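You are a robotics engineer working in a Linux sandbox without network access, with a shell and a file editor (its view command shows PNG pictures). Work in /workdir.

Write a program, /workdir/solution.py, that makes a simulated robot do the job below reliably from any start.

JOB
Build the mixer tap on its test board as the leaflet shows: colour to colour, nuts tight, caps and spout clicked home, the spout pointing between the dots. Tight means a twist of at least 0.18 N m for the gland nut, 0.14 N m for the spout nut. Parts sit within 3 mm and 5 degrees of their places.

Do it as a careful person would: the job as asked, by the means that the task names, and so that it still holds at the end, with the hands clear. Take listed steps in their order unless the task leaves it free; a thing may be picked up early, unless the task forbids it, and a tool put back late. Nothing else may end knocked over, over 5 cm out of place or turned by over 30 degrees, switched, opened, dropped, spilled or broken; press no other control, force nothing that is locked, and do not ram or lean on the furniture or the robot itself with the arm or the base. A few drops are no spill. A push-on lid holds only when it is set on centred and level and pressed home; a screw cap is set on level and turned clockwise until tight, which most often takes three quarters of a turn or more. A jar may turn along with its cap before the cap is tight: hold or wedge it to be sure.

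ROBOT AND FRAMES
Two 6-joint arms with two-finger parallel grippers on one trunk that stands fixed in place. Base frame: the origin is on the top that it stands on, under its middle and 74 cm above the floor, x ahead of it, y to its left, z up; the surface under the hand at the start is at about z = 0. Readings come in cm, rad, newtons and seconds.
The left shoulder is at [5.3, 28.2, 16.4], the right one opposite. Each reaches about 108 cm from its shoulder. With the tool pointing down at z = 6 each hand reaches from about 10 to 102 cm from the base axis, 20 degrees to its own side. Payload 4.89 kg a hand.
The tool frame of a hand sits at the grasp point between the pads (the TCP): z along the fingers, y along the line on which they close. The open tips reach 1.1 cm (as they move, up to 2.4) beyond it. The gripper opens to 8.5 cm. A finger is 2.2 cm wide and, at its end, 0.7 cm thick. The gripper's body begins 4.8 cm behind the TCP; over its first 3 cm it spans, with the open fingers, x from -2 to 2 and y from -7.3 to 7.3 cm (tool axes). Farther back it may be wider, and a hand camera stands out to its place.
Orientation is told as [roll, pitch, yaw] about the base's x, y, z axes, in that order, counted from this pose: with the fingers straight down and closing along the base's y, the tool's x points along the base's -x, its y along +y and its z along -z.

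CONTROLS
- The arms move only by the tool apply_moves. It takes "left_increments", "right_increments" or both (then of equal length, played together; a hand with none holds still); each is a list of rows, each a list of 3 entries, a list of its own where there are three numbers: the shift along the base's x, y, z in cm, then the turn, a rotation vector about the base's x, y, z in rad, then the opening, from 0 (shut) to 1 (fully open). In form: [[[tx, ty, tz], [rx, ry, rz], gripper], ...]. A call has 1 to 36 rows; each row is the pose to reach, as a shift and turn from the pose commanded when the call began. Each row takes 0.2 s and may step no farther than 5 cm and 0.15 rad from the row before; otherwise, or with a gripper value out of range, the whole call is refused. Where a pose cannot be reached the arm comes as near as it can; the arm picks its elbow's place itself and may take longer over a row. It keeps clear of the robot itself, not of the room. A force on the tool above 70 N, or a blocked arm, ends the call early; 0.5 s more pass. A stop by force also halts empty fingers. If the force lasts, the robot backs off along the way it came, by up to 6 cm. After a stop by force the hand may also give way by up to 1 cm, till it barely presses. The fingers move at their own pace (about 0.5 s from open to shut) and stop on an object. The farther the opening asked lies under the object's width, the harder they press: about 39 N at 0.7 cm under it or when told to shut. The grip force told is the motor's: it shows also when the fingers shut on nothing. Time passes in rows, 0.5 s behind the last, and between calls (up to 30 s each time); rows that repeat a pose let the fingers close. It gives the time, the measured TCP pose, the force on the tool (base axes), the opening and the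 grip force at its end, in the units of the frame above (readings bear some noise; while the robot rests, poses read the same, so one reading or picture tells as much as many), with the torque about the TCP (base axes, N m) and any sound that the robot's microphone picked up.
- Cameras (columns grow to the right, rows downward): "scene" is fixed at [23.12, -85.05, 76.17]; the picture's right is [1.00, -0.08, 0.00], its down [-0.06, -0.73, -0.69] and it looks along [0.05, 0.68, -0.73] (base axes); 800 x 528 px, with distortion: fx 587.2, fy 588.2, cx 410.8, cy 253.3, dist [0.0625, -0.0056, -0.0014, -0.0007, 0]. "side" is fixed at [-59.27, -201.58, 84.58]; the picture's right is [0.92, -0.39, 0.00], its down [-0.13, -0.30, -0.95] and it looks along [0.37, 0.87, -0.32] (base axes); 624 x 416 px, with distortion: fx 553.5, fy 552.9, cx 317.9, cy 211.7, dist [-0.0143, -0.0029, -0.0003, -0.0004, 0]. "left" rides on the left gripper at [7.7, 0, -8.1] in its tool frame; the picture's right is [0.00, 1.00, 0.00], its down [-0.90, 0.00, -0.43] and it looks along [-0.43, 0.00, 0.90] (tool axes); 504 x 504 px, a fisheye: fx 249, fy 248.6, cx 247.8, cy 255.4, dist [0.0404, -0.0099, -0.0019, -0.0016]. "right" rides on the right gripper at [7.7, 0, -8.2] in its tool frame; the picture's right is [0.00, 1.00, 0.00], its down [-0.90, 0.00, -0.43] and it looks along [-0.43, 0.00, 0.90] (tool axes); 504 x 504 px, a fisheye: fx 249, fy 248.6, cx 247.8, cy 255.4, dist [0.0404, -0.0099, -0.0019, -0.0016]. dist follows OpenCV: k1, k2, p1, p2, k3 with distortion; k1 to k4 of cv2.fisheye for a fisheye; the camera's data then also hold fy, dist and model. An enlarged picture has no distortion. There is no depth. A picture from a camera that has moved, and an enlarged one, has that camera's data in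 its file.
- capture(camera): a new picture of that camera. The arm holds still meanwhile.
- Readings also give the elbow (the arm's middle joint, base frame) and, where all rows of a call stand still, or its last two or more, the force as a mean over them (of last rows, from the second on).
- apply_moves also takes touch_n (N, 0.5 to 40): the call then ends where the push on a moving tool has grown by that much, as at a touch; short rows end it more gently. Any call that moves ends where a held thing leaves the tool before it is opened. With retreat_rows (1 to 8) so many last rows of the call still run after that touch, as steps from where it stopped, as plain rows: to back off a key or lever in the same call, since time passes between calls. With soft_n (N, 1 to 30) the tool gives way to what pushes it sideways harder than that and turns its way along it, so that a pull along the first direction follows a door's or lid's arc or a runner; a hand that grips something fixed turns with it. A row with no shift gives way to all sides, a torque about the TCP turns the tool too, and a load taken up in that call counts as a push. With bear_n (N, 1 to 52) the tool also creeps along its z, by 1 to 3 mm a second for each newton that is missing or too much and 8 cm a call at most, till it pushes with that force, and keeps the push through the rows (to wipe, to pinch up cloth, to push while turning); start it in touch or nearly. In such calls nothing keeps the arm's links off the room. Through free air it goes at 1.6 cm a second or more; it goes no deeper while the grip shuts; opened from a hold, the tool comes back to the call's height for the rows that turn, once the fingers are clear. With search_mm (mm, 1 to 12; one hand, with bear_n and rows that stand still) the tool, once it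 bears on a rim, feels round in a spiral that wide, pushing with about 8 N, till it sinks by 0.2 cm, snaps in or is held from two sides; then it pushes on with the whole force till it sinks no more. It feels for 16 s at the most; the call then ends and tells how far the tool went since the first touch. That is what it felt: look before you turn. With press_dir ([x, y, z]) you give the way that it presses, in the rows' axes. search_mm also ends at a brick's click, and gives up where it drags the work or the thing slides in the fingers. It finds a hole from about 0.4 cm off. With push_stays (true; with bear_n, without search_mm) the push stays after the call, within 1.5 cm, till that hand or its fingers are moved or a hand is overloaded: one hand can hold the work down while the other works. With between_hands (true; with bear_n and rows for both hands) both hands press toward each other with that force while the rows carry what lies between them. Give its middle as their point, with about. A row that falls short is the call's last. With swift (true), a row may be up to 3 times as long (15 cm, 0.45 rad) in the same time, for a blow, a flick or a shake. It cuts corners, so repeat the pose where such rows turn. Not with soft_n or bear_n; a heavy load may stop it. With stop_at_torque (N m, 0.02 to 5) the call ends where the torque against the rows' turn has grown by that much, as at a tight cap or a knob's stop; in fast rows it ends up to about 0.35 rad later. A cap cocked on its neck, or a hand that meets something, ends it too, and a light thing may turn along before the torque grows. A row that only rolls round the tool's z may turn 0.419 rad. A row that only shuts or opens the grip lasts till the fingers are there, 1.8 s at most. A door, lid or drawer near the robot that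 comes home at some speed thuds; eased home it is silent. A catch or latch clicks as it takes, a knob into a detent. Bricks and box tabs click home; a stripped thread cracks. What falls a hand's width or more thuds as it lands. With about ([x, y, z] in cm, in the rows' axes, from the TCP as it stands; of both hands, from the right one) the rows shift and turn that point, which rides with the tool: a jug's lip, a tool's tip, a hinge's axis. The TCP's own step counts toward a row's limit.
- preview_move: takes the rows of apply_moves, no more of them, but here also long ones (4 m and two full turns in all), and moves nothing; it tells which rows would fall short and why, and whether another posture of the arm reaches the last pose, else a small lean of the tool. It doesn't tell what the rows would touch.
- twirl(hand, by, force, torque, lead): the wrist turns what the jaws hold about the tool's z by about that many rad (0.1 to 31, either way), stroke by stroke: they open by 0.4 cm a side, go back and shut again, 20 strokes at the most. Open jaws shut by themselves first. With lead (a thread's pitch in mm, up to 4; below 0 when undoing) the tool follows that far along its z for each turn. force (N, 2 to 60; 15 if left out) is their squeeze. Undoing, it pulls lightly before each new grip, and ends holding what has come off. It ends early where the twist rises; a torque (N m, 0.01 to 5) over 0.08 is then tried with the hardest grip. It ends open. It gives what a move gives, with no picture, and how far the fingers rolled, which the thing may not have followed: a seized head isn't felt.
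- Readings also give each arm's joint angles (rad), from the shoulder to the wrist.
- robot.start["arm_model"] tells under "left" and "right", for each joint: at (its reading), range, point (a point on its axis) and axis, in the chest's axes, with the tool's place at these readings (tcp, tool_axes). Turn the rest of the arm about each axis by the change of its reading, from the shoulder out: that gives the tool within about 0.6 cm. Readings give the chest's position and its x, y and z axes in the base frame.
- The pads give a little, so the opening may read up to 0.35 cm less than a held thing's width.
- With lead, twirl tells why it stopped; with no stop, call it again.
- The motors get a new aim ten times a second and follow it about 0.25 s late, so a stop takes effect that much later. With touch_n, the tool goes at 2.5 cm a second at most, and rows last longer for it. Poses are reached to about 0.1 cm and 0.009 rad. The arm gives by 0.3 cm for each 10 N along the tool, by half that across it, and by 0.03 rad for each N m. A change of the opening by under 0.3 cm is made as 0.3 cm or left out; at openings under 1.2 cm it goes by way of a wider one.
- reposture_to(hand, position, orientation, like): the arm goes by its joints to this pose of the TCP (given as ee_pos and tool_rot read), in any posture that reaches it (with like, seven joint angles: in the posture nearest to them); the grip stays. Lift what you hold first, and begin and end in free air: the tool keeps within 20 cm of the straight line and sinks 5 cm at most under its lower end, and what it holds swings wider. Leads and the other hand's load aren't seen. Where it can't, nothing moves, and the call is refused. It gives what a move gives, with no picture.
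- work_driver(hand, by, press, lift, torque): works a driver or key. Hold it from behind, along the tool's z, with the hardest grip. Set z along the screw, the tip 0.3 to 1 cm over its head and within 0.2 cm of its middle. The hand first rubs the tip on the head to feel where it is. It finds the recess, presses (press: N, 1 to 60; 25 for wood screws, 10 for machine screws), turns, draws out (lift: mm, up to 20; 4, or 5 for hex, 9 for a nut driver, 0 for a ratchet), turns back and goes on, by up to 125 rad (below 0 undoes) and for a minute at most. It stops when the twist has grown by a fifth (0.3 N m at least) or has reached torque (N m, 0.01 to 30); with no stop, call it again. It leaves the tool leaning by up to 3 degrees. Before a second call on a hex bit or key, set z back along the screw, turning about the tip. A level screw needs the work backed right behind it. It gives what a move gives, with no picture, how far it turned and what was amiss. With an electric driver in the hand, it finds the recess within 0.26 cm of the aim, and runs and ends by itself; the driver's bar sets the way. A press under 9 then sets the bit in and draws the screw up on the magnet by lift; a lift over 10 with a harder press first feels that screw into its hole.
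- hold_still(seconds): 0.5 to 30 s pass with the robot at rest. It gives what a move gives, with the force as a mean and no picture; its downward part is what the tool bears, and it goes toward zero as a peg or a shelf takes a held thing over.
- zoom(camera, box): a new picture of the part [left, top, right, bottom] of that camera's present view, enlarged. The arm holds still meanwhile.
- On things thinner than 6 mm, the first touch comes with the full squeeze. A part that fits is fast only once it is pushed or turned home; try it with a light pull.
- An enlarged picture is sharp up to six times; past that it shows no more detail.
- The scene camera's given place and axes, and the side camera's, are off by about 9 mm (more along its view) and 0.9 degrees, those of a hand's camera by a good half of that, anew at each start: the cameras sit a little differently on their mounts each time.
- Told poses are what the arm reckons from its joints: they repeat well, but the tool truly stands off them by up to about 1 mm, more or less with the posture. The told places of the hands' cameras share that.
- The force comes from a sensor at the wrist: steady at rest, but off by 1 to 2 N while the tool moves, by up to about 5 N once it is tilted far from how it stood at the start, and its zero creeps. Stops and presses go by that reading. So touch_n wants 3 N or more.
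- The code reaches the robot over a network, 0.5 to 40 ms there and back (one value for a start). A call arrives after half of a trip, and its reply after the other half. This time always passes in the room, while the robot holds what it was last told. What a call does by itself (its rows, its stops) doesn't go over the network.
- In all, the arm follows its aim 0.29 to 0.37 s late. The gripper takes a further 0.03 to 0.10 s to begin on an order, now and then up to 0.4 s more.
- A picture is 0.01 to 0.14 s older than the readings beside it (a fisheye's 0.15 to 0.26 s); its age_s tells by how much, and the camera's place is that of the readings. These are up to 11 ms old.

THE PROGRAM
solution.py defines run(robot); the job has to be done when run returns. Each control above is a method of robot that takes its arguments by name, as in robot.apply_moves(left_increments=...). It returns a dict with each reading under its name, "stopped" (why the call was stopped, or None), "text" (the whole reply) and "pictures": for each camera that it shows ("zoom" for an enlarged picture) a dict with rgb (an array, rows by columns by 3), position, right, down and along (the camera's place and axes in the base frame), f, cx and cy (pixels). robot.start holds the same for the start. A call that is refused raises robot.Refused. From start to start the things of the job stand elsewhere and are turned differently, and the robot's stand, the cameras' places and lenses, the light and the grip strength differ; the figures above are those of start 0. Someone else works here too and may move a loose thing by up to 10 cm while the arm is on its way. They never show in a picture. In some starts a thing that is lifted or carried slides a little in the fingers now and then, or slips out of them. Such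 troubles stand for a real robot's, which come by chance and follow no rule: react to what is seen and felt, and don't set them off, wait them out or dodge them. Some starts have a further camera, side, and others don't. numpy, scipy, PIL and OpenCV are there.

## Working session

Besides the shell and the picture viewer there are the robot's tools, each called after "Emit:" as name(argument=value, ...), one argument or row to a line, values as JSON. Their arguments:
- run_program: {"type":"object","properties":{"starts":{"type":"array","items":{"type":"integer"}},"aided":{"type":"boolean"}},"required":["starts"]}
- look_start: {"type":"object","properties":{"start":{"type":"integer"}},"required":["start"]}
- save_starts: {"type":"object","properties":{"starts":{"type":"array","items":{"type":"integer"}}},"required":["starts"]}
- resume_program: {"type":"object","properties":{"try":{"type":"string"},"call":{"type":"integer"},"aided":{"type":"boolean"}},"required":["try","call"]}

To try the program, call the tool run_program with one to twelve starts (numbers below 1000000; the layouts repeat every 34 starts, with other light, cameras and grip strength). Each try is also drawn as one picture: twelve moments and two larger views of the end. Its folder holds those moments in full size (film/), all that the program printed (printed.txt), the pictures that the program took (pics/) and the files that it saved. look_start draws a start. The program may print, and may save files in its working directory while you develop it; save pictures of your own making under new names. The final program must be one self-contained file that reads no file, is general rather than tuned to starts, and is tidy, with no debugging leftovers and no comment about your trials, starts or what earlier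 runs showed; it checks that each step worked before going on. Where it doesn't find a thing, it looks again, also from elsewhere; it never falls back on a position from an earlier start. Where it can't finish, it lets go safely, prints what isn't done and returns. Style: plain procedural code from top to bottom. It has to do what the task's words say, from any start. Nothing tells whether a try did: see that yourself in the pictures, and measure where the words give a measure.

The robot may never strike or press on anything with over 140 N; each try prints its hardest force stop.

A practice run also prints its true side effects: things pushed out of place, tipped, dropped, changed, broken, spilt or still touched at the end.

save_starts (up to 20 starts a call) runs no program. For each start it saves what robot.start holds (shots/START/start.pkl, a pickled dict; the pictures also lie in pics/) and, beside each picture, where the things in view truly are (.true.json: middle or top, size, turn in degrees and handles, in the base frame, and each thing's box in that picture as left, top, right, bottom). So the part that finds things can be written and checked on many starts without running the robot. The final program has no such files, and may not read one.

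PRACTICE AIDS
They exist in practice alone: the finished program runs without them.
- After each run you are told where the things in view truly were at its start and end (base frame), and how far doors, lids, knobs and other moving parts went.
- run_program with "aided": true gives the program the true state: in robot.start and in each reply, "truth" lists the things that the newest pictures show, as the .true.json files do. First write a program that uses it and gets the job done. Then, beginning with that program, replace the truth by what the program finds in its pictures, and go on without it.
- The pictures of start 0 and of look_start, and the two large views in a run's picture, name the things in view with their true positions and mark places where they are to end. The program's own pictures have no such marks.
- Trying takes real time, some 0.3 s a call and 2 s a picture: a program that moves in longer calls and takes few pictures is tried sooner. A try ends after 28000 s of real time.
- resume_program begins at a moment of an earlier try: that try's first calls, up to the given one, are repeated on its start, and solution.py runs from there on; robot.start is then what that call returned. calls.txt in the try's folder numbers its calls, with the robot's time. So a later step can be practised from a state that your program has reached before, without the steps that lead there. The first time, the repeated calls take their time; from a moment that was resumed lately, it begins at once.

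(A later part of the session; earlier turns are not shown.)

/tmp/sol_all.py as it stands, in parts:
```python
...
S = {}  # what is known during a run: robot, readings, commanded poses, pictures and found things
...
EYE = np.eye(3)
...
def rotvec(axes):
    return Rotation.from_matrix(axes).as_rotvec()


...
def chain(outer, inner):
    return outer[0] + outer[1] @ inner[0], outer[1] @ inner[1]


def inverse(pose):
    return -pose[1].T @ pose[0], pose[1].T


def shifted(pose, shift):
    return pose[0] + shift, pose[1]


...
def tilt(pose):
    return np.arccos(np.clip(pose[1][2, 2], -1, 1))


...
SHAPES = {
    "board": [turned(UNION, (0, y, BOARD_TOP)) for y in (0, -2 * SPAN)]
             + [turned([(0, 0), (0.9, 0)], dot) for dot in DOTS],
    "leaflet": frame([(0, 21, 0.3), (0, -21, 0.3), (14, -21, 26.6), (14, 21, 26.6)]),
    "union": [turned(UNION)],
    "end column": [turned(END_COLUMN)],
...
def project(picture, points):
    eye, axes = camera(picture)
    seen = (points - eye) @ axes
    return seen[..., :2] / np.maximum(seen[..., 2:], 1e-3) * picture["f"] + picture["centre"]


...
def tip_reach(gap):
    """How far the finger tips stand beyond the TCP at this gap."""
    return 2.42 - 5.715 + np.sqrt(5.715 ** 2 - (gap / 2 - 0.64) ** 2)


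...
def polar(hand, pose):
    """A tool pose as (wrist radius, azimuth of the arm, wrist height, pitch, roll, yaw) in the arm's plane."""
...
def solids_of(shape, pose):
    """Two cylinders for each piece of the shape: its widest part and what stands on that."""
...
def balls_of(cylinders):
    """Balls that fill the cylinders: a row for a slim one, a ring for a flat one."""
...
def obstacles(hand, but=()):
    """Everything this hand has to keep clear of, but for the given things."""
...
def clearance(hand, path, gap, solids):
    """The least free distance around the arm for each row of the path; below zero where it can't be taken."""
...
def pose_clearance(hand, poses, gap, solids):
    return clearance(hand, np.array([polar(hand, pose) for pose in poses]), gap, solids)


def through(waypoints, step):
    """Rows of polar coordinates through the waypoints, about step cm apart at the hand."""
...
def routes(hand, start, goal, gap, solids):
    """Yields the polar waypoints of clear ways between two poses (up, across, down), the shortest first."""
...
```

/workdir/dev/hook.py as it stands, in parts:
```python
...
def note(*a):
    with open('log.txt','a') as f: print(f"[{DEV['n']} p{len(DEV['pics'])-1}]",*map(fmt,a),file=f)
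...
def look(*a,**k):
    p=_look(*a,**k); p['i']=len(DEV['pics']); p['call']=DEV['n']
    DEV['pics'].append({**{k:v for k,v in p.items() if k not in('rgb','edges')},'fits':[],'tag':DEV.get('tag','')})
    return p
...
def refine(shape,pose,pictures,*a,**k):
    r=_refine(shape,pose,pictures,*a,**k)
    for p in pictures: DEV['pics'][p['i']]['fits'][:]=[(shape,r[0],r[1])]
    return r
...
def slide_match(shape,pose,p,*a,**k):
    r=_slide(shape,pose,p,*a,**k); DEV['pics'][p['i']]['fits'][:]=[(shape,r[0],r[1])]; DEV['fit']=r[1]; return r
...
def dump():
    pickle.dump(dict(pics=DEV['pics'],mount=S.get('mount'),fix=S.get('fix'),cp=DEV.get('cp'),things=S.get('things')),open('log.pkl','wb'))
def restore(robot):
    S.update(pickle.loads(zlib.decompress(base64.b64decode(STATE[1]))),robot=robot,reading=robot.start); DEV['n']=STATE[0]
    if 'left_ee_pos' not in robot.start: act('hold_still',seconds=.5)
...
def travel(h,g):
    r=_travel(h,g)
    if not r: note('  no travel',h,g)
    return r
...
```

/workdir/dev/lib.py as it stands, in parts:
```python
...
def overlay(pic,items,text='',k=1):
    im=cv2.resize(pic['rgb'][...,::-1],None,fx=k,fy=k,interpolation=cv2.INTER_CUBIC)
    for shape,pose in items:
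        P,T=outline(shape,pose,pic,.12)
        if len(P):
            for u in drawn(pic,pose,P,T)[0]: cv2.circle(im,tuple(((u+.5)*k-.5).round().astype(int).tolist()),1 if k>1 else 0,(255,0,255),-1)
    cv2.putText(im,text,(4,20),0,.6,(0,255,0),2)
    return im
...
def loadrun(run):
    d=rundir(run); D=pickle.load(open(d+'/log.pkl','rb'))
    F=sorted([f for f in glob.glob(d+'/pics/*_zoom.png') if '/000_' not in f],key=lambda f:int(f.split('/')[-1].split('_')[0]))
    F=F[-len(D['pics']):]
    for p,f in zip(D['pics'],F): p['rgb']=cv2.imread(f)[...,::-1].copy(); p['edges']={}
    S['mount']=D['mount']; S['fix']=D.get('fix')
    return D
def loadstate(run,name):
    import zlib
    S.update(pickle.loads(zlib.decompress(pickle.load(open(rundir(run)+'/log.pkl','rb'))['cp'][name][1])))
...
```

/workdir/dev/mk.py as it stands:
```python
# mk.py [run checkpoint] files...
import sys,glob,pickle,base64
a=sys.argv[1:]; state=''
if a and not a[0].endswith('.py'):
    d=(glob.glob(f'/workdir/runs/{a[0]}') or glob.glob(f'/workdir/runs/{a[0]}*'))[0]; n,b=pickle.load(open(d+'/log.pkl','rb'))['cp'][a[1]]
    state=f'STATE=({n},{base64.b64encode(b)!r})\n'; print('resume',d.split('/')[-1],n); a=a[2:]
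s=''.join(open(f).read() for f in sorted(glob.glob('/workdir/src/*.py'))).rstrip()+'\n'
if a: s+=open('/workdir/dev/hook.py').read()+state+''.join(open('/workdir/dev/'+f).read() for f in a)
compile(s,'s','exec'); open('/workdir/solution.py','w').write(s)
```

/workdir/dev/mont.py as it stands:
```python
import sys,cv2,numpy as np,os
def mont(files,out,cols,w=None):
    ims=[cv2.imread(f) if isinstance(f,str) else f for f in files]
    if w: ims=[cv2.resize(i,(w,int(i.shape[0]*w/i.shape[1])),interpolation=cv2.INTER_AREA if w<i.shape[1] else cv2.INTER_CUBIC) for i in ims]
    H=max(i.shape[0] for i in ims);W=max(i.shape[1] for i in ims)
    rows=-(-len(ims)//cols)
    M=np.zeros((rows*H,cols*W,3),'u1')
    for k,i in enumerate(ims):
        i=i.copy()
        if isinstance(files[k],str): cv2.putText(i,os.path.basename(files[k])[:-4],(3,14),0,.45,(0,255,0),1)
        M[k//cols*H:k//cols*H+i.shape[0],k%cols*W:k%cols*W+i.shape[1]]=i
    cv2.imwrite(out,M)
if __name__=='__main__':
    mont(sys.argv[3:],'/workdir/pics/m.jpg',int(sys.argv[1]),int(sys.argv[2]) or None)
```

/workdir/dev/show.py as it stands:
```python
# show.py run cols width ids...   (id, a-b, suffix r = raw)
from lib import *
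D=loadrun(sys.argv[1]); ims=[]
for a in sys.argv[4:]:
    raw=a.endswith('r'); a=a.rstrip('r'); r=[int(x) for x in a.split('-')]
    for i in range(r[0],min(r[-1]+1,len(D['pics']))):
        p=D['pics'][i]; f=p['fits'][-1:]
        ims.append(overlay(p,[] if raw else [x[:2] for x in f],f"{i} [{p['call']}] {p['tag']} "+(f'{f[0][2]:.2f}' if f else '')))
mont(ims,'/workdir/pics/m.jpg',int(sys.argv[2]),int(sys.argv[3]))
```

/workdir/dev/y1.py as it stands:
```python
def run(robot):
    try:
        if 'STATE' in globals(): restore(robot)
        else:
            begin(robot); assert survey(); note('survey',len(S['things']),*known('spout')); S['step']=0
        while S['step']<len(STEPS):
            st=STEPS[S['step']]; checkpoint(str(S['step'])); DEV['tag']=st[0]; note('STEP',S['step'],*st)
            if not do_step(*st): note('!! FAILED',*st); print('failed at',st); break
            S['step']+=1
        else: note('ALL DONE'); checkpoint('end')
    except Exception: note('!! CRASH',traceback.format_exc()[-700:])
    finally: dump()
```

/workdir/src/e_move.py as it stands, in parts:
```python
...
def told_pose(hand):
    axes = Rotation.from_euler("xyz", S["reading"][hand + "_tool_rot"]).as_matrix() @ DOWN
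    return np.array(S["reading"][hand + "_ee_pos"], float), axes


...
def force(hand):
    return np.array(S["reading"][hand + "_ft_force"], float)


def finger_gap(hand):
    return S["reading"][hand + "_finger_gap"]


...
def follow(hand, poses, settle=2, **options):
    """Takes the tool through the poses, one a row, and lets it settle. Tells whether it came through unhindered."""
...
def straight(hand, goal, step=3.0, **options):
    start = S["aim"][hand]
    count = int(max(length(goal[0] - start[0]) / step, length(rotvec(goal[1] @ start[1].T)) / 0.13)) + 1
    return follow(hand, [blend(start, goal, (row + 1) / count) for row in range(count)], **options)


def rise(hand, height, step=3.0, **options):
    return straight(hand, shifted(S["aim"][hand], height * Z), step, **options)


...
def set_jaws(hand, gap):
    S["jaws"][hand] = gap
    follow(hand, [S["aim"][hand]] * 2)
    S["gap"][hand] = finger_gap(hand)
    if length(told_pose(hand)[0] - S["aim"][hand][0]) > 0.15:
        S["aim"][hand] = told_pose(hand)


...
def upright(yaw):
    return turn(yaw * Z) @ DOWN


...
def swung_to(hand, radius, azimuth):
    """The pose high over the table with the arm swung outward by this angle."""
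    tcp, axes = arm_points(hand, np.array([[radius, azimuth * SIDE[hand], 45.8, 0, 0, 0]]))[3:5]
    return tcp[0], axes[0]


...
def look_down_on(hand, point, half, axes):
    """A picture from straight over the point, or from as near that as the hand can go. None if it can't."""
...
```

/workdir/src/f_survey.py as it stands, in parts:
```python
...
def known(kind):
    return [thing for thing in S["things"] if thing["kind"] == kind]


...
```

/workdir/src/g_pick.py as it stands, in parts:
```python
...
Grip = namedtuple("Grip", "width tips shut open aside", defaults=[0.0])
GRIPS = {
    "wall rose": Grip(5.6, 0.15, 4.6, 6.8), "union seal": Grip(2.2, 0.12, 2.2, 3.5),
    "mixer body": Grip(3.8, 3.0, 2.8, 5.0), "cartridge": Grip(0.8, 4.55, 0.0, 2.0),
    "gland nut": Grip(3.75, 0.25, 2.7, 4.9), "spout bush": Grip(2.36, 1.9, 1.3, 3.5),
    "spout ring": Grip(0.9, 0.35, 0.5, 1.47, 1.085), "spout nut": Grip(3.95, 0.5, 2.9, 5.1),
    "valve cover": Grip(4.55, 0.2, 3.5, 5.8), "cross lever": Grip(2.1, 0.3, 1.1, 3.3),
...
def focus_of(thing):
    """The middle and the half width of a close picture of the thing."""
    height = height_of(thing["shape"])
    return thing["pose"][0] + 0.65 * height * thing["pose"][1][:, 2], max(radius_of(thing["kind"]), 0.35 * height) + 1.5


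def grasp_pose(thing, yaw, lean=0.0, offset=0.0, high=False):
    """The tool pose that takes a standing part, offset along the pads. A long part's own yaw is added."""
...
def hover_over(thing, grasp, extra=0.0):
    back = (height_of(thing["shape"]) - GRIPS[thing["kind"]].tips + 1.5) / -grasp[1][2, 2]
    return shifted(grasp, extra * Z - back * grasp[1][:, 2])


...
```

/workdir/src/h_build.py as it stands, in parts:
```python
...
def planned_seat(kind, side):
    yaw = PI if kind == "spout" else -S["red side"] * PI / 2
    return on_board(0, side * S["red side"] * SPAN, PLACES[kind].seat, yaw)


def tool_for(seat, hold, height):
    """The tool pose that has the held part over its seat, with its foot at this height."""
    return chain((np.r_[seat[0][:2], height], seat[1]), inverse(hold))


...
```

```bash
cd /workdir && grep -v -e CHECKP -e ' True$' runs/036*/log.txt | cut -c1-200 
```

```text
[287 p-1] STEP 4 mixer body 0 None
[291 p-1] choose (mbody(21.1,44.2 y139 0.81) right (0 -0.30 0 False) ([0.00 0.00 0.00] <0.0 0.0 0.0>))
[298 p1] measured_seat ([31.51 15.02 3.60] <-90.1 0.0 0.0>) 0.49
[305 p3] measure (([21.06 44.30 -0.01] <139.0 0.0 0.0>) 0.62)
[309 p4] hold_seen (([1.05 0.00 5.49] d<0.0 17.4 0.0>) 0.49) nominal ([0.98 0.00 5.46] d<-0.0 17.2 -0.0>) g 3.80 39.50
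[310 p4] pick True 0.49
[310 p4]   no travel right ([31.51 15.69 13.40] d<-90.1 -17.2 0.0>)
[315 p4] put_back None
[315 p4] !! fit_part False
[318 p5] added vcove(26.4,40.6 0.57)
[322 p6] added mbody(21.1,44.2 y139 0.62)
[322 p6] look_round None
[323 p6] choose (mbody(21.1,44.2 y139 0.62) right (0 -0.30 0 False) ([0.00 0.00 0.00] <0.0 0.0 0.0>))
[330 p8] measured_seat ([31.53 15.02 3.60] <-90.0 0.0 0.0>) 0.49
[337 p10] measure (([21.02 44.31 -0.01] <139.0 0.0 0.0>) 0.64)
[341 p11] hold_seen (([1.03 0.00 5.46] d<0.0 17.4 0.0>) 0.49) nominal ([0.98 0.00 5.46] d<-0.0 17.2 -0.0>) g 3.80 35.90
[342 p11] pick True 0.49
[342 p11]   no travel right ([31.53 15.70 13.40] d<-90.0 -17.2 -0.0>)
[347 p11] put_back None
[347 p11] !! fit_part False
[350 p12] added
[354 p13] added mbody(21.1,44.2 y139 0.61)
[354 p13] look_round None
[355 p13] choose (mbody(21.1,44.2 y139 0.61) right (3.14 0.50 -0.60 False) ([0.00 0.00 0.00] <0.0 0.0 0.0>))
[361 p15] measured_seat ([31.48 15.00 3.60] <-90.0 0.0 0.0>) 0.44
[368 p17] measure (([21.09 44.28 0.05] <139.1 0.0 0.0>) 0.72)
[372 p18] hold_seen (([-1.99 0.00 5.12] d<179.9 27.6 -0.1>) 0.65) nominal ([-2.15 0.00 5.12] d<180.0 28.6 -0.0>) g 3.80 39.50
[373 p18] pick True 0.65
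[377 p19] hold_seen (([-2.07 0.00 5.10] d<-180.0 27.7 0.0>) 0.71) nominal ([-2.15 0.00 5.12] d<180.0 28.6 -0.0>) g 3.80 39.50
[377 p19] still_held True ([-2.23 -0.00 5.10] d<-179.8 28.7 0.1>)
[379 p19]   r apply [31.50 15.54 9.13] F [-0.80 0.60 -4.30] g 3.80 {'stopped': 'touch'}
[387 p21] measure (([31.51 14.93 3.66] <-90.1 0.0 0.0>) 0.67)
[387 p21] STEP 5 cartridge 1 red
[391 p21] choose (r.ccart(39.4,-9.0 0.69) right (0.39 0 0 False) ([0.00 0.00 0.00] <120.0 0.0 0.0>))
[394 p22] measured_seat ([31.50 22.45 7.00] <-89.9 0.0 0.0>) 0.77
[400 p24] measure (([39.41 -8.92 0.03] <0.0 0.0 0.0>) 0.71)
[404 p25] hold_seen (([-0.04 0.00 7.08] d<22.5 0.5 0.2>) 0.59) nominal ([0.00 0.00 6.96] d<22.5 0.0 0.0>) g 0.81 40.40
[405 p25] pick True 0.59
[408 p26] hold_seen (([-0.08 0.00 7.21] d<22.5 1.1 0.5>) 0.54) nominal ([0.00 0.00 6.96] d<22.5 0.0 0.0>) g 0.81 39.90
[408 p26] still_held True ([0.00 0.00 6.96] d<22.5 0.0 0.0>)
[410 p26]   r apply [31.50 22.49 16.42] F [0.80 -1.00 0.60] g 0.81 {'stopped': 'touch'}
[425 p26]  push 13.96 20 -> -0.03 16.42:5 16.35:9 16.19:9 15.91:10 15.89:15 15.56:12 15.31:15 15.14:15 14.92:15 14.65:15 14.40:15 14.13:15 13.93:17 13.93:21 13.93:0
[436 p26]  push 16.38 45 -> -0.04 16.38:5 16.38:11 16.35:15 16.34:20 16.35:3
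[443 p28] measure (([31.51 22.50 6.98] <30.1 0.0 0.0>) 0.61)
[443 p28] STEP 6 cartridge -1 blue
[445 p28] choose (b.ccart(13.0,-13.8 0.81) right (0.79 0 0 False) ([0.00 0.00 0.00] <90.0 0.0 0.0>))
[448 p29] measured_seat ([31.49 7.44 7.00] <-89.9 0.0 0.0>) 0.78
[454 p31] measure (([13.02 -13.73 0.07] <0.0 0.0 0.0>) 0.78)
[458 p32] hold_seen (([-0.03 0.00 7.00] d<45.0 0.2 0.2>) 0.67) nominal ([0.00 0.00 6.96] d<45.0 0.0 0.0>) g 0.81 40.00
[459 p32] pick True 0.67
[462 p33] hold_seen (([-0.08 0.00 7.09] d<45.0 0.2 0.2>) 0.58) nominal ([0.00 0.00 6.96] d<45.0 0.0 0.0>) g 0.81 40.30
[462 p33] still_held True ([0.00 0.00 6.96] d<45.0 0.0 0.0>)
[464 p33]   r apply [31.50 7.49 16.42] F [1.00 -0.10 1.10] g 0.81 {'stopped': 'touch'}
[478 p33]  push 13.96 20 -> 0.01 16.42:6 16.16:5 15.92:6 15.77:9 15.54:9 15.31:8 15.03:9 14.80:8 14.56:9 14.34:9 14.13:9 13.97:12 13.97:16 13.97:-0
[489 p33]  push 16.38 45 -> -0.02 16.39:5 16.37:12 16.37:16 16.36:23 16.38:3
[496 p35] measure (([31.43 7.40 7.02] <0.1 0.0 0.0>) 0.70)
[496 p35] STEP 7 gland nut 1 None
[498 p35] choose (gnut(41.9,24.2 0.90) right (0.98 0 0 False) ([0.00 0.00 0.00] <90.0 0.0 0.0>))
[501 p36] measured_seat ([31.48 22.46 9.20] <-89.9 0.0 0.0>) 0.73
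[507 p38] measure (([41.93 24.20 0.06] <0.0 0.0 0.0>) 0.69)
[511 p39] hold_seen (([-0.03 0.00 2.52] d<56.3 0.1 0.1>) 0.68) nominal ([0.00 0.00 2.53] d<56.2 0.0 0.0>) g 3.75 38.00
[512 p39] pick True 0.68
[515 p40] hold_seen (([-0.03 0.00 2.53] d<56.3 0.2 0.2>) 0.71) nominal ([0.00 0.00 2.53] d<56.2 0.0 0.0>) g 3.75 37.90
[515 p40] still_held True ([0.00 0.00 2.53] d<56.2 0.0 0.0>)
[518 p40]   r apply [31.47 22.51 12.14] F [0.70 0.30 0.70] g 3.75 {'stopped': 'touch'}
[520 p40]   r twirl [31.44 22.48 11.76] F [0.80 0.20 0.40] g 5.63 {'fingers rolled': 18.326, 'strokes': 7}
[521 p40]   r twirl [31.45 22.51 11.75] F [0.30 0.30 -0.20] g 5.59 {'stopped': 'tight', 'fingers rolled': 0.489, 'strokes': 2}
[529 p42] measure (([31.41 22.48 9.22] <0.1 0.0 0.0>) 0.57)
[529 p42] STEP 8 gland nut -1 None
[530 p42] choose (gnut(35.5,40.5 0.96) right (0.98 -0.15 0 False) ([0.00 0.00 0.00] <90.0 0.0 0.0>))
[533 p43] measured_seat ([31.56 7.50 9.20] <-89.9 0.0 0.0>) 0.77
[533 p43]   no travel right ([38.84 45.26 6.54] d<56.3 -8.6 0.0>)
[533 p43]   no travel right ([38.84 45.26 9.54] d<56.3 -8.6 0.0>)
[533 p43]   no travel right ([43.55 43.32 6.54] d<56.3 -8.6 0.0>)
[533 p43]   no travel right ([43.55 43.32 9.54] d<56.3 -8.6 0.0>)
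[533 p43]   no travel right ([31.07 44.44 6.54] d<56.3 -8.6 0.0>)
[533 p43]   no travel right ([31.07 44.44 9.54] d<56.3 -8.6 0.0>)
[539 p45] measure (([35.48 40.61 0.03] <0.0 0.0 0.0>) 0.71)
[543 p46] hold_seen (([0.10 -0.00 2.67] d<56.6 4.9 7.3>) 0.65) nominal ([0.06 -0.00 2.69] d<56.5 4.8 7.2>) g 3.80 38.80
[544 p46] pick True 0.65
[547 p47] hold_seen (([0.06 -0.00 2.69] d<56.6 4.8 7.2>) 0.62) nominal ([0.06 -0.00 2.69] d<56.5 4.8 7.2>) g 3.80 38.80
[547 p47] still_held True ([0.06 -0.00 2.69] d<56.5 4.8 7.2>)
[550 p47]   r apply [31.36 7.21 12.28] F [0.60 1.40 -0.40] g 3.80 {'stopped': 'touch'}
[558 p47]   r twirl [31.52 7.45 11.73] F [0.20 0.10 -0.40] g 5.59 {'fingers rolled': 18.326, 'strokes': 7}
[559 p47]   r twirl [31.47 7.49 11.70] F [0.20 -0.20 -0.40] g 5.52 {'stopped': 'tight', 'fingers rolled': 0.663, 'strokes': 2}
[567 p49] measure (([31.45 7.45 9.24] <0.1 0.0 0.0>) 0.60)
[567 p49] STEP 9 spout bush 0 None
[569 p49] choose (sbush(38.0,-24.1 0.80) right (0.20 0 0 False) ([0.00 0.00 0.00] <135.0 0.0 0.0>))
[572 p50] measured_seat ([31.45 14.98 7.40] <-89.9 0.0 0.0>) 0.76
[579 p52] measure (([38.00 -24.09 0.03] <0.0 0.0 0.0>) 0.61)
[583 p53] hold_seen (([0.05 0.00 4.28] d<11.3 0.9 0.2>) 0.61) nominal ([0.00 0.00 4.29] d<11.2 0.0 0.0>) g 2.37 37.70
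[584 p53] pick True 0.61
[588 p54] hold_seen (([0.11 0.00 4.32] d<11.3 1.2 0.2>) 0.63) nominal ([0.00 0.00 4.29] d<11.2 0.0 0.0>) g 2.37 38.00
[588 p54] still_held True ([0.06 -0.00 4.34] d<11.3 0.3 0.1>)
[590 p54]   r apply [31.48 15.01 13.83] F [0.60 1.30 -1.80] g 2.37 {'stopped': 'touch'}
[602 p54]  push 11.74 20 -> 0.46 13.83:2 13.68:6 13.60:8 13.45:10 13.18:12 13.08:14 12.87:14 12.63:14 12.37:14 12.20:16 12.20:21 12.20:-2(7)
[608 p54]   r apply [31.47 15.04 13.49] F [0.20 0.10 0.50] g 0.92 {'stopped': 'touch'}
[615 p54]  push 13.02 45 -> -0.03 13.48:5 13.47:12 13.44:14 13.18:14 13.00:16 12.99:21 13.00:2
[622 p56] measure (([31.50 15.01 7.45] <45.1 0.0 0.0>) 0.59)
[622 p56] STEP 10 spout ring 0 None
[624 p56] choose (sring(47.5,-29.1 0.93) right (0.00 0 0 False) ([0.00 0.00 0.00] <135.0 0.0 0.0>))
[627 p57] measured_seat ([31.49 15.03 9.80] <-89.9 0.0 0.0>) 0.60
[634 p59] measure (([47.51 -29.05 0.02] <0.0 0.0 0.0>) 0.80)
[638 p60] hold_seen (([-0.01 1.09 2.73] d<0.0 -0.3 -0.0>) 0.67) nominal ([0.00 1.09 2.77] d<0.0 0.0 0.0>) g 0.87 26.00
[639 p60] pick True 0.67
[643 p61] hold_seen (([-0.02 1.09 2.79] d<0.0 -0.6 0.0>) 0.72) nominal ([0.00 1.09 2.77] d<0.0 0.0 0.0>) g 0.87 26.50
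[643 p61] still_held True ([0.00 1.09 2.77] d<0.0 0.0 0.0>)
[645 p61]   r apply [32.27 14.29 13.01] F [-0.10 -0.40 0.30] g 0.87 {'stopped': 'touch'}
[653 p63] measure (([31.45 14.97 9.00] <45.1 0.0 0.0>) 0.42)
[653 p63] seated False
[657 p63]   r apply [31.49 15.01 13.31] F [-0.30 0.00 -0.20] g 2.48 {'stopped': 'touch'}
[661 p63]  push 12.99 15 -> -0.37 13.27:3 12.98:2 12.62:1 12.62:0
[668 p65] measure (([31.47 14.96 8.96] <45.1 0.0 0.0>) 0.43)
[668 p65] seated False
[668 p65] !! fit_part False
[668 p65] !! FAILED spout ring 0 None
```

```bash
cd /workdir/dev && python show.py 036 4 320 61 62r 63r 65r 5r 6 12r 13; sed -n '/^64[3-9]/p' ../runs/036*/calls.txt; cat > t16.py <<'E'
from lib import *
loadstate('035','4')
b=known('mixer body')[0]; seat=planned_seat('mixer body',0); h='right'
for az in (2.88,2.0):
  S['aim']['left']=swung_to('left',40,az)
  g=grasp_pose(b,0,-.3,0,False); hold=chain(inverse(g),b['pose']); t=tool_for(seat,hold,7.9)
  S["load"][h] = balls_of(solids_of(b["shape"], hold)); ob=obstacles(h,[b])
  print(polar(h,hover_over(b,g)),polar(h,t),pose_clearance(h,[hover_over(b,g),t],3.8,ob))
  for r in islice(routes(h,hover_over(b,g),t,3.8,ob),3): print(np.array(r)[1:3,:3].ravel(), clearance(h,through(r,2.),3.8,ob).round(1))
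E
python t16.py
```

```text
643 1217.4 s zoom
644 1218.9 s apply_moves
645 1220.9 s apply_moves
646 1222.6 s apply_moves
647 1224.2 s apply_moves
648 1224.3 s preview_move
649 1227.1 s apply_moves
[83.108  1.14  16.902 -0.085  0.288  1.278] [69.646  1.003 20.122  0.255 -0.16  -2.593] [0.7 0.7]
[83.108  1.14  20.122 69.646  1.003 20.122] [0.7 0.2 0.7 0.7 0.7 0.7 0.7 0.7 0.7 0.7 0.7 0.7 0.7 0.7 0.7 0.7 0.7 0.7 0.7 0.7 0.7 0.7 0.7 0.7 0.7 0.7 0.7 0.7 0.7 0.7 0.7 0.7 0.7 0.7 0.7 0.7 0.7 0.7 0.7 0.7 0.7 0.7 0.7 0.7 0.7 0.7 0.7 0.7 0.7
 0.7 0.7 0.7 0.7 0.7 0.7 0.7 0.7 0.7 0.7 0.7 0.7 0.7 0.7 0.7 0.7 0.7 0.7 0.7 0.7 0.7 0.7 0.7 0.7 0.7 0.7 0.7]
[83.108  1.14  16.902 -0.085  0.288  1.278] [69.646  1.003 20.122  0.255 -0.16  -2.593] [-4.268  0.7  ]
```

View /workdir/pics/m.jpg

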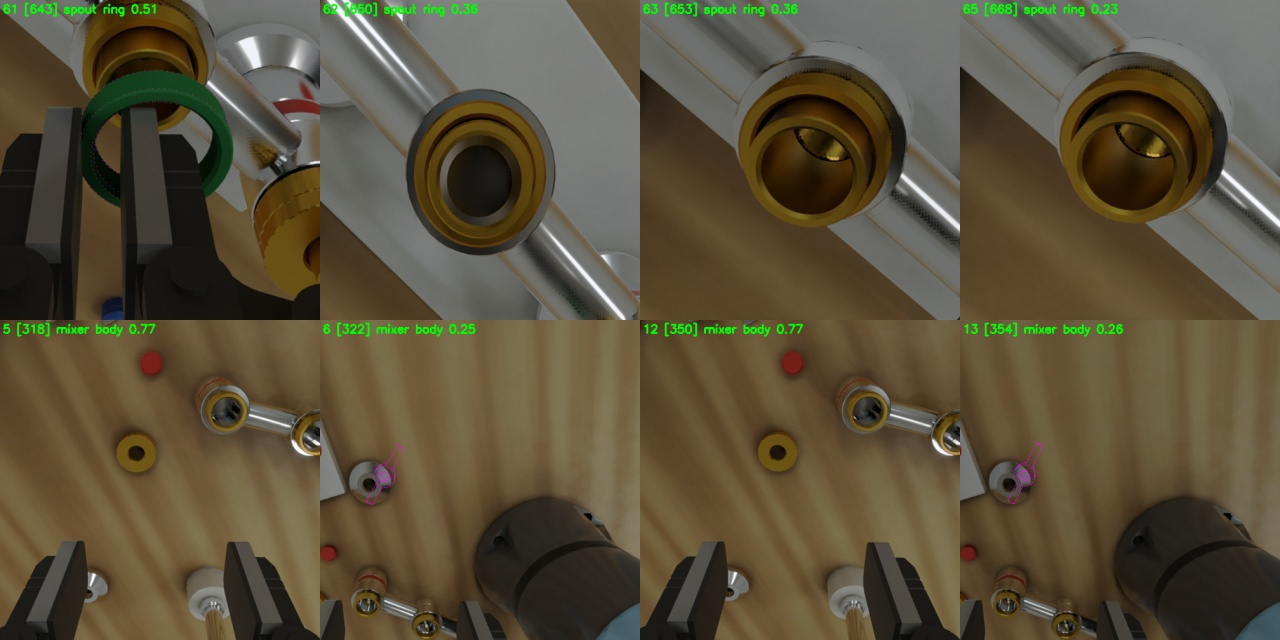

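```bash
cd /workdir && cat > dev/y2.py <<'E'
STEPS=STEPS[:11]
def let_go(hand, thing):
    thing["pose"] = chain(told_pose(hand), thing["hold"]); f=focus_of(thing)
    look(hand,*f); note('before',told_pose(hand),S['aim'][hand],force(hand))
    set_jaws(hand, GRIPS[thing["kind"]].open); look(hand,*f); note('open',finger_gap(hand),told_pose(hand),force(hand))
    S["held"][hand], S["load"][hand] = None, np.zeros((0, 4))
    rise(hand,.3); look(hand,*f)
    straight(hand, hover_over(thing, S["aim"][hand]), 0.7); look(hand,*f)
E
python dev/mk.py 036 10 y1.py y2.py
```

```text
resume 036_start3 622
```

Emit:
resume_program(
  try="036_start3",
  call=622,
)

```text
start 3: the program ran to its end; ended at 1231 s after 36 calls; force stops 0; side effects: none; picture: runs/037_start3/film.png
truly, at the start (base frame, cm): mixer body middle [21.1, 44.2, 3.1], turned 139.0 degrees; wall rose middle [27.1, -19.2, 0.8], turned 116.0 degrees; union seal middle [22.1, 0.1, 0.4], turned 141.0 degrees; red cartridge middle [39.4, -9.0, 3.5], turned -36.0 degrees; valve cover middle [48.6, 52.8, 1.0], turned -7.0 degrees; cross lever middle [47.5, 2.5, 0.9], turned -67.0 degrees; wall rose middle [14.2, 3.5, 0.8], turned -86.0 degrees; union seal middle [45.7, -17.6, 0.4], turned 118.0 degrees; blue cartridge middle [13.0, -13.7, 3.5], turned -30.0 degrees; valve cover middle [22.7, 27.4, 1.0], turned -47.0 degrees; cross lever middle [10.4, -26.4, 0.9], turned -115.0 degrees; spout bush middle [38.0, -24.1, 1.6], turned 72.0 degrees; spout ring middle [47.5, -29.1, 0.4], turned 42.0 degrees; gland nut middle [42.0, 24.2, 0.7], turned -72.0 degrees; red index cap middle [30.6, 34.1, 0.6], turned 2.0 degrees; gland nut middle [35.5, 40.6, 0.7], turned -91.0 degrees
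truly, at the end (base frame, cm): mixer body middle [31.5, 15.0, 6.7], turned -90.0 degrees; wall rose middle [31.5, 22.5, 2.6], turned 146.0 degrees; red cartridge middle [31.5, 22.6, 10.5], turned -5.0 degrees; valve cover middle [48.6, 52.8, 1.0], turned -7.0 degrees; cross lever middle [47.5, 2.5, 0.9], turned -67.0 degrees; wall rose middle [31.6, 7.5, 2.6], turned -137.0 degrees; blue cartridge middle [31.5, 7.5, 10.5], turned -30.0 degrees; valve cover middle [22.7, 27.4, 1.0], turned -47.0 degrees; cross lever middle [10.4, -26.4, 0.9], turned -115.0 degrees; spout bush middle [31.6, 15.0, 9.0], turned 117.0 degrees; spout ring middle [31.6, 15.1, 10.2], turned 90.0 degrees; gland nut middle [31.5, 22.5, 9.9], turned -86.0 degrees; red index cap middle [30.6, 34.1, 0.6], turned 2.0 degrees; gland nut middle [31.6, 7.5, 9.9], turned -102.0 degrees; blue index cap middle [46.5, 29.7, 0.6], turned 19.0 degrees; spout nut middle [38.5, 8.2, 1.0], turned 129.0 degrees
```

```bash
cd /workdir && grep -v -e CHECKP runs/037*/log.txt | cut -c1-200 | tail -14; cd dev; python show.py 037 5 260 4r 5r 6r 7r 8r
```

```text
[627 p0] measured_seat ([31.53 15.05 9.80] <-89.9 0.0 0.0>) 0.70
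[634 p2] measure (([47.51 -29.05 0.06] <0.0 0.0 0.0>) 0.80)
[638 p3] hold_seen (([0.03 1.09 2.75] d<-0.0 -0.2 -0.0>) 0.66) nominal ([0.00 1.09 2.77] d<0.0 0.0 0.0>) g 0.87 27.30
[639 p3] pick True 0.66
[643 p4] hold_seen (([-0.01 1.09 2.81] d<0.0 -0.4 0.0>) 0.72) nominal ([0.00 1.09 2.77] d<0.0 0.0 0.0>) g 0.85 26.90
[643 p4] still_held True ([0.00 1.09 2.77] d<0.0 0.0 0.0>)
[645 p4]   r apply [32.32 14.30 13.02] F [0.10 0.00 0.30] g 0.85 {'stopped': 'touch'}
[645 p4] set_on True
[646 p5] before ([32.32 14.30 13.02] d<45.1 0.0 -0.2>) ([32.29 14.28 13.02] d<45.1 0.0 0.0>) [0.10 0.00 0.30]
[648 p6] open 1.47 ([32.33 14.27 13.01] d<45.1 0.1 -0.3>) [1.10 -1.80 -1.00]
[658 p10] measure (([31.64 15.12 9.78] <45.1 0.0 0.0>) 0.76)
[658 p10] seated True
[658 p10] fit_part True
[658 p10] ALL DONE
```

View /workdir/pics/m.jpg

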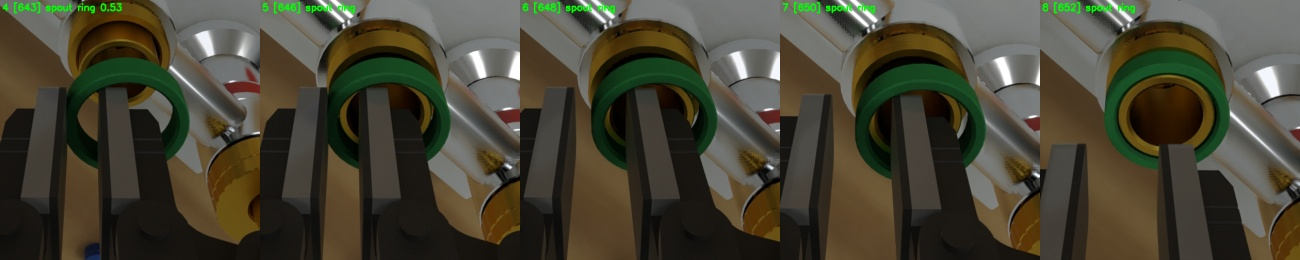

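```bash
cd /workdir/dev && cat > t17.py <<'E'
from lib import *
D=loadrun('037'); ims=[]
for i in (5,6,7):
    p=D['pics'][i]; T=p['tool']; ring=SHAPES['spout ring']
    pose=(chain(T,(np.array([0,1.1,2.77]),EYE))[0],EYE)
    pose,f=slide_match(ring,pose,p,.6); pose,f2=refine(ring,pose,[p],EYE,(X,Y))
    col=(np.array([31.55,15.05,3.6]),EYE); col,g=slide_match(SHAPES['middle column'],col,p,.4)
    print(i,chain(inverse(T),pose)[0],np.degrees(rotvec(pose[1])@T[1]),f,'col',chain(inverse(T),col)[0],g,p['gap'])
    im=overlay(p,[(ring,pose)],str(i))
    P=np.array([(x,p['gap']/2+y,tip_reach(p['gap'])) for x,y in((1.1,0),(1.1,.7),(-1.1,.7),(-1.1,0))])@T[1].T+T[0]
    cv2.polylines(im,[project(p,P).round().astype(np.int32)],True,(0,255,255),1); ims.append(im[60:400,80:440])
mont(ims,'/workdir/pics/m.jpg',3,430)
E
python t17.py
```

```text
5 [0.009 1.123 2.788] [ 0.869 -0.539 -0.008] 0.6971505738156322 col [0.093 1.144 9.417] 0.43225257766192426 0.87
6 [-0.001  1.245  2.773] [ 2.483 -0.475  0.021] 0.6659531533957085 col [0.06  1.191 9.404] 0.43307068386400055 1.47
7 [0.001 1.415 2.753] [ 0.609 -0.365 -0.002] 0.735756831874622 col [0.057 1.335 9.541] 0.4122021346079956 1.47
```

View /workdir/pics/m.jpg

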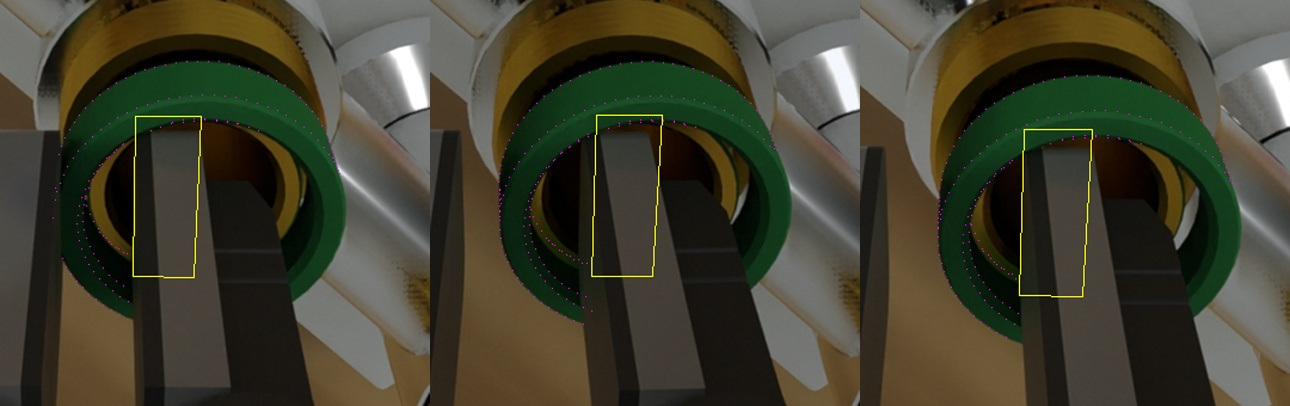

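```bash
cd /workdir && cat > dev/y2.py <<'E'
def run(robot):
    try:
        restore(robot); h='right'; t=known('spout ring')[0]; way=(0.,0,0,False)
        def see():
            p=look(h,*focus_of(t)); best=max((slide_match(t['shape'],shifted(t['pose'],z*Z),p,.6) for z in (0,.3,.6)),key=lambda r:r[1])
            q=refine(t['shape'],best[0],[p],EYE,(X,Y))[0]; return chain(inverse(S['aim'][h]),q)[0],np.degrees(tilt(q)),finger_gap(h)
        for tips,aside in ((.35,1.085),(.45,1.085),(.55,1.085),(.62,1.085),(.45,1.3),(.55,1.3),(.5,1.2),(.5,1.2)):
            GRIPS['spout ring']=Grip(.9,tips,.5,1.47,aside); set_jaws(h,1.47)
            p=look_down_on(h,*focus_of(t),upright(0)); t['pose']=refine(t['shape'],slide_match(t['shape'],t['pose'],p,1.5)[0],[p])[0]
            g=grasp_pose(t,*way); travel(h,hover_over(t,g)); straight(h,g,.4,touch_n=5,settle=4); a=see()
            set_jaws(h,.5); rise(h,.6,.3,settle=4); b=see(); set_jaws(h,1.47); follow(h,[S['aim'][h]],3); c=see()
            note(tips,aside,'in',a,'held',b,'open',c); rise(h,2)
    except Exception: note('!! CRASH',traceback.format_exc()[-700:])
    finally: dump()
E
python dev/mk.py 036 10 y2.py
```

```text
resume 036_start3 622
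```

Emit:
resume_program(
  try="036_start3",
  call=622,
)

```text
start 3: the program ran to its end; ended at 1338 s after 121 calls; force stops 0; side effects: tap ring is still touched; picture: runs/038_start3/film.png
truly, at the start (base frame, cm): mixer body middle [21.1, 44.2, 3.1], turned 139.0 degrees; wall rose middle [27.1, -19.2, 0.8], turned 116.0 degrees; union seal middle [22.1, 0.1, 0.4], turned 141.0 degrees; red cartridge middle [39.4, -9.0, 3.5], turned -36.0 degrees; valve cover middle [48.6, 52.8, 1.0], turned -7.0 degrees; cross lever middle [47.5, 2.5, 0.9], turned -67.0 degrees; wall rose middle [14.2, 3.5, 0.8], turned -86.0 degrees; union seal middle [45.7, -17.6, 0.4], turned 118.0 degrees; blue cartridge middle [13.0, -13.7, 3.5], turned -30.0 degrees; valve cover middle [22.7, 27.4, 1.0], turned -47.0 degrees; cross lever middle [10.4, -26.4, 0.9], turned -115.0 degrees; spout bush middle [38.0, -24.1, 1.6], turned 72.0 degrees; spout ring middle [47.5, -29.1, 0.4], turned 42.0 degrees; gland nut middle [42.0, 24.2, 0.7], turned -72.0 degrees; red index cap middle [30.6, 34.1, 0.6], turned 2.0 degrees; gland nut middle [35.5, 40.6, 0.7], turned -91.0 degrees
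truly, at the end (base frame, cm): mixer body middle [31.5, 15.0, 6.7], turned -90.0 degrees; wall rose middle [31.5, 22.5, 2.6], turned 146.0 degrees; red cartridge middle [31.5, 22.5, 10.5], turned -6.0 degrees; valve cover middle [48.6, 52.8, 1.0], turned -7.0 degrees; cross lever middle [47.5, 2.5, 0.9], turned -67.0 degrees; blue cartridge middle [31.4, 7.4, 10.5], turned -30.0 degrees; valve cover middle [22.7, 27.4, 1.0], turned -47.0 degrees; cross lever middle [10.4, -26.4, 0.9], turned -115.0 degrees; spout bush middle [31.5, 15.0, 9.0], turned 117.0 degrees; spout ring middle [47.8, -29.7, 3.1], turned 42.0 degrees; gland nut middle [31.4, 22.5, 9.9], turned -86.0 degrees; gland nut middle [31.5, 7.5, 9.9], turned -102.0 degrees; blue index cap middle [46.5, 29.7, 0.6], turned 19.0 degrees; swan neck spout middle [41.6, 59.5, 10.3], turned 90.0 degrees
```

```bash
cd /workdir && grep -v -e CHECKP runs/038*/log.txt | cut -c1-200 | tail -14
```

```text
[637 p3] 0.35 1.08 in ([-0.02 1.10 2.76] 0.23 1.45) held ([0.00 1.14 2.76] 0.53 0.87) open ([0.01 1.48 2.76] 0.64 1.47)
[652 p7] 0.45 1.08 in ([0.01 1.44 2.70] 0.72 1.47) held ([0.02 1.13 2.73] 0.62 0.85) open ([0.03 1.47 2.72] 0.68 1.47)
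[667 p11] 0.55 1.08 in ([-0.01 1.46 2.71] 1.05 1.47) held ([0.00 1.15 2.75] 0.49 0.85) open ([0.01 1.49 2.73] 0.41 1.47)
[682 p15] 0.62 1.08 in ([-0.02 1.48 2.72] 1.05 1.47) held ([0.00 1.16 2.76] 0.39 0.85) open ([0.01 1.50 2.76] 0.28 1.47)
[697 p19] 0.45 1.30 in ([0.04 1.42 2.74] 0.72 1.47) held ([-0.07 1.08 2.76] 0.11 0.85) open ([-0.06 1.42 2.76] 0.06 1.47)
[712 p23] 0.55 1.30 in ([0.04 1.43 2.72] 0.44 1.47) held ([-0.06 1.12 2.78] 0.35 0.85) open ([-0.05 1.46 2.78] 0.29 1.47)
[727 p27] 0.50 1.20 in ([0.02 1.46 2.74] 0.50 1.47) held ([-0.04 1.13 2.77] 0.18 0.87) open ([-0.04 1.47 2.77] 0.05 1.47)
[742 p31] 0.50 1.20 in ([0.03 1.45 2.67] 0.59 1.47) held ([-0.05 1.14 2.72] 0.22 0.87) open ([-0.05 1.49 2.72] 0.18 1.47)
```

```bash
cd /workdir && cat > dev/y2.py <<'E'
def run(robot):
    try:
        restore(robot); h='right'; t=known('spout ring')[0]
        def see():
            p=look(h,*focus_of(t)); best=max((slide_match(t['shape'],shifted(t['pose'],z*Z),p,.6) for z in (0,.3,.6)),key=lambda r:r[1])
            q=refine(t['shape'],best[0],[p],EYE,(X,Y))[0]; return np.r_[chain(inverse(S['aim'][h]),q)[0][:2],q[0][2]],np.degrees(tilt(q)),finger_gap(h),S['reading'][h+'_grip_force']
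        for lean,tips,aside,shut,op in ((.6,.25,1.38,0,1.2),(.6,.25,1.38,.3,1.2),(.45,.25,1.33,.2,1.2),(.45,.35,1.35,.2,1.2),(-.45,.3,1.35,.2,1.2),(.3,.35,1.27,.3,1.3),(-.3,.35,1.27,.3,1.3),(0,.35,1.085,1.0,1.47),(0,.35,1.085,.95,1.47),(0,.35,1.085,.9,1.47),(0,.35,1.085,.85,1.47)):
            way=(0.,lean,0,False)
            GRIPS['spout ring']=Grip(.9,tips,shut,op,aside); set_jaws(h,op)
            p=look_down_on(h,*focus_of(t),upright(0)); t['pose']=refine(t['shape'],slide_match(t['shape'],t['pose'],p,1.5)[0],[p])[0]
            g=grasp_pose(t,*way)
            if lean:
                c=min((g[0]+g[1]@[x,0,tip_reach(.9)] for x in(-1.1,1.1)),key=lambda c:c[2]); d=.75-tips; a=abs(lean)
                sg=np.sign(t['pose'][0][0]-c[0]); g=shifted(g,X*(t['pose'][0][0]-c[0]-sg*d*(1/np.tan(a)-np.tan(a))/2))
            travel(h,shifted(g,2*Z)); straight(h,g,.4,touch_n=5,settle=4); a=see()
            set_jaws(h,shut); rise(h,.6,.3,settle=4); b=see(); set_jaws(h,op); follow(h,[S['aim'][h]],3); c=see()
            note(lean,tips,shut,'in',a,'held',b,'open',c); rise(h,2)
    except Exception: note('!! CRASH',traceback.format_exc()[-700:])
    finally: dump()
E
python dev/mk.py 036 10 y2.py
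```

```text
resume 036_start3 622
```

Emit:
resume_program(
  try="036_start3",
  call=622,
)

```text
start 3: the program ran to its end; ended at 1402 s after 166 calls; force stops 0; side effects: tap ring is still touched; picture: runs/039_start3/film.png
truly, at the start (base frame, cm): mixer body middle [21.1, 44.2, 3.1], turned 139.0 degrees; wall rose middle [27.1, -19.2, 0.8], turned 116.0 degrees; union seal middle [22.1, 0.1, 0.4], turned 141.0 degrees; red cartridge middle [39.4, -9.0, 3.5], turned -36.0 degrees; valve cover middle [48.6, 52.8, 1.0], turned -7.0 degrees; cross lever middle [47.5, 2.5, 0.9], turned -67.0 degrees; wall rose middle [14.2, 3.5, 0.8], turned -86.0 degrees; union seal middle [45.7, -17.6, 0.4], turned 118.0 degrees; blue cartridge middle [13.0, -13.7, 3.5], turned -30.0 degrees; valve cover middle [22.7, 27.4, 1.0], turned -47.0 degrees; cross lever middle [10.4, -26.4, 0.9], turned -115.0 degrees; spout bush middle [38.0, -24.1, 1.6], turned 72.0 degrees; spout ring middle [47.5, -29.1, 0.4], turned 42.0 degrees; gland nut middle [42.0, 24.2, 0.7], turned -72.0 degrees; red index cap middle [30.6, 34.1, 0.6], turned 2.0 degrees; gland nut middle [35.5, 40.6, 0.7], turned -91.0 degrees
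truly, at the end (base frame, cm): mixer body middle [31.5, 15.0, 6.7], turned -90.0 degrees; wall rose middle [31.5, 22.5, 2.6], turned 146.0 degrees; red cartridge middle [31.5, 22.5, 10.5], turned -6.0 degrees; valve cover middle [48.6, 52.8, 1.0], turned -7.0 degrees; cross lever middle [47.5, 2.5, 0.9], turned -67.0 degrees; blue cartridge middle [31.4, 7.4, 10.5], turned -30.0 degrees; valve cover middle [22.7, 27.4, 1.0], turned -47.0 degrees; cross lever middle [10.4, -26.4, 0.9], turned -115.0 degrees; spout bush middle [31.5, 15.0, 9.0], turned 117.0 degrees; spout ring middle [48.1, -28.5, 3.1], turned 14.0 degrees; gland nut middle [31.4, 22.5, 9.9], turned -86.0 degrees; gland nut middle [31.5, 7.5, 9.9], turned -102.0 degrees; blue index cap middle [46.5, 29.7, 0.6], turned 19.0 degrees; swan neck spout middle [41.6, 59.5, 10.3], turned 90.0 degrees
```

```bash
cd /workdir && grep -v -e CHECKP runs/039*/log.txt | cut -c1-200 | tail -14; cd dev; python show.py 039 6 215 2 3 6 7 10 11 18 19 22 23 30 31
```

```text
[637 p3] 0.60 0.25 0 in ([-1.05 1.38 0.10] 1.13 1.24 0.00) held ([-1.12 1.46 0.68] 1.74 0.32 34.80) open ([-1.42 1.44 0.19] 1.98 1.20 0.10)
[652 p7] 0.60 0.25 0.30 in ([-1.03 1.38 0.09] 1.08 1.20 0.00) held ([-1.24 1.41 0.69] 7.49 0.37 35.20) open ([-1.47 1.45 0.19] 2.09 1.20 0.00)
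[667 p11] 0.45 0.25 0.20 in ([-0.84 1.31 0.04] 1.55 1.20 0.00) held ([-1.07 1.43 0.56] 2.26 0.37 35.50) open ([-1.31 1.34 0.05] 1.00 1.20 0.10)
[682 p15] 0.45 0.35 0.20 in ([-0.95 1.37 0.07] 1.23 1.20 0.00) held ([-1.20 1.38 0.60] 0.72 0.28 34.30) open ([-1.41 1.37 0.07] 1.07 1.20 0.00)
[697 p19] -0.45 0.30 0.20 in ([0.88 1.37 0.01] 1.17 1.20 0.00) held ([0.85 1.52 0.72] 5.98 0.32 35.00) open ([1.35 1.46 0.02] 1.25 1.20 0.00)
[712 p23] 0.30 0.35 0.30 in ([-0.66 1.27 0.01] 0.75 1.20 0.00) held ([-1.00 1.42 0.61] 1.72 0.37 35.20) open ([-1.16 1.34 0.10] 1.41 1.29 0.00)
[727 p27] -0.30 0.35 0.30 in ([0.64 1.25 -0.00] 1.02 1.29 0.10) held ([0.89 1.32 0.64] 1.38 0.32 34.70) open ([1.13 1.26 0.01] 0.92 1.29 0.00)
[742 p31] 0 0.35 1.00 in ([0.01 1.07 0.02] 0.17 1.29 0.10) held ([-0.04 1.04 -0.01] 0.74 0.99 0.10) open ([-0.04 1.04 0.00] 0.38 1.47 0.00)
[757 p35] 0 0.35 0.95 in ([-0.01 1.07 0.02] 0.15 1.47 0.00) held ([-0.04 1.10 0.00] 0.88 0.99 0.00) open ([-0.03 1.11 0.01] 0.47 1.47 0.10)
[772 p39] 0 0.35 0.90 in ([0.03 1.10 0.03] 0.21 1.47 0.10) held ([-0.01 1.08 0.01] 0.35 0.99 0.10) open ([-0.01 1.08 0.02] 0.61 1.47 0.10)
[787 p43] 0 0.35 0.85 in ([0.02 1.06 0.03] 0.16 1.47 0.10) held ([-0.01 1.08 0.60] 0.71 0.92 4.50) open ([0.00 1.35 0.71] 0.75 1.47 0.00)
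```

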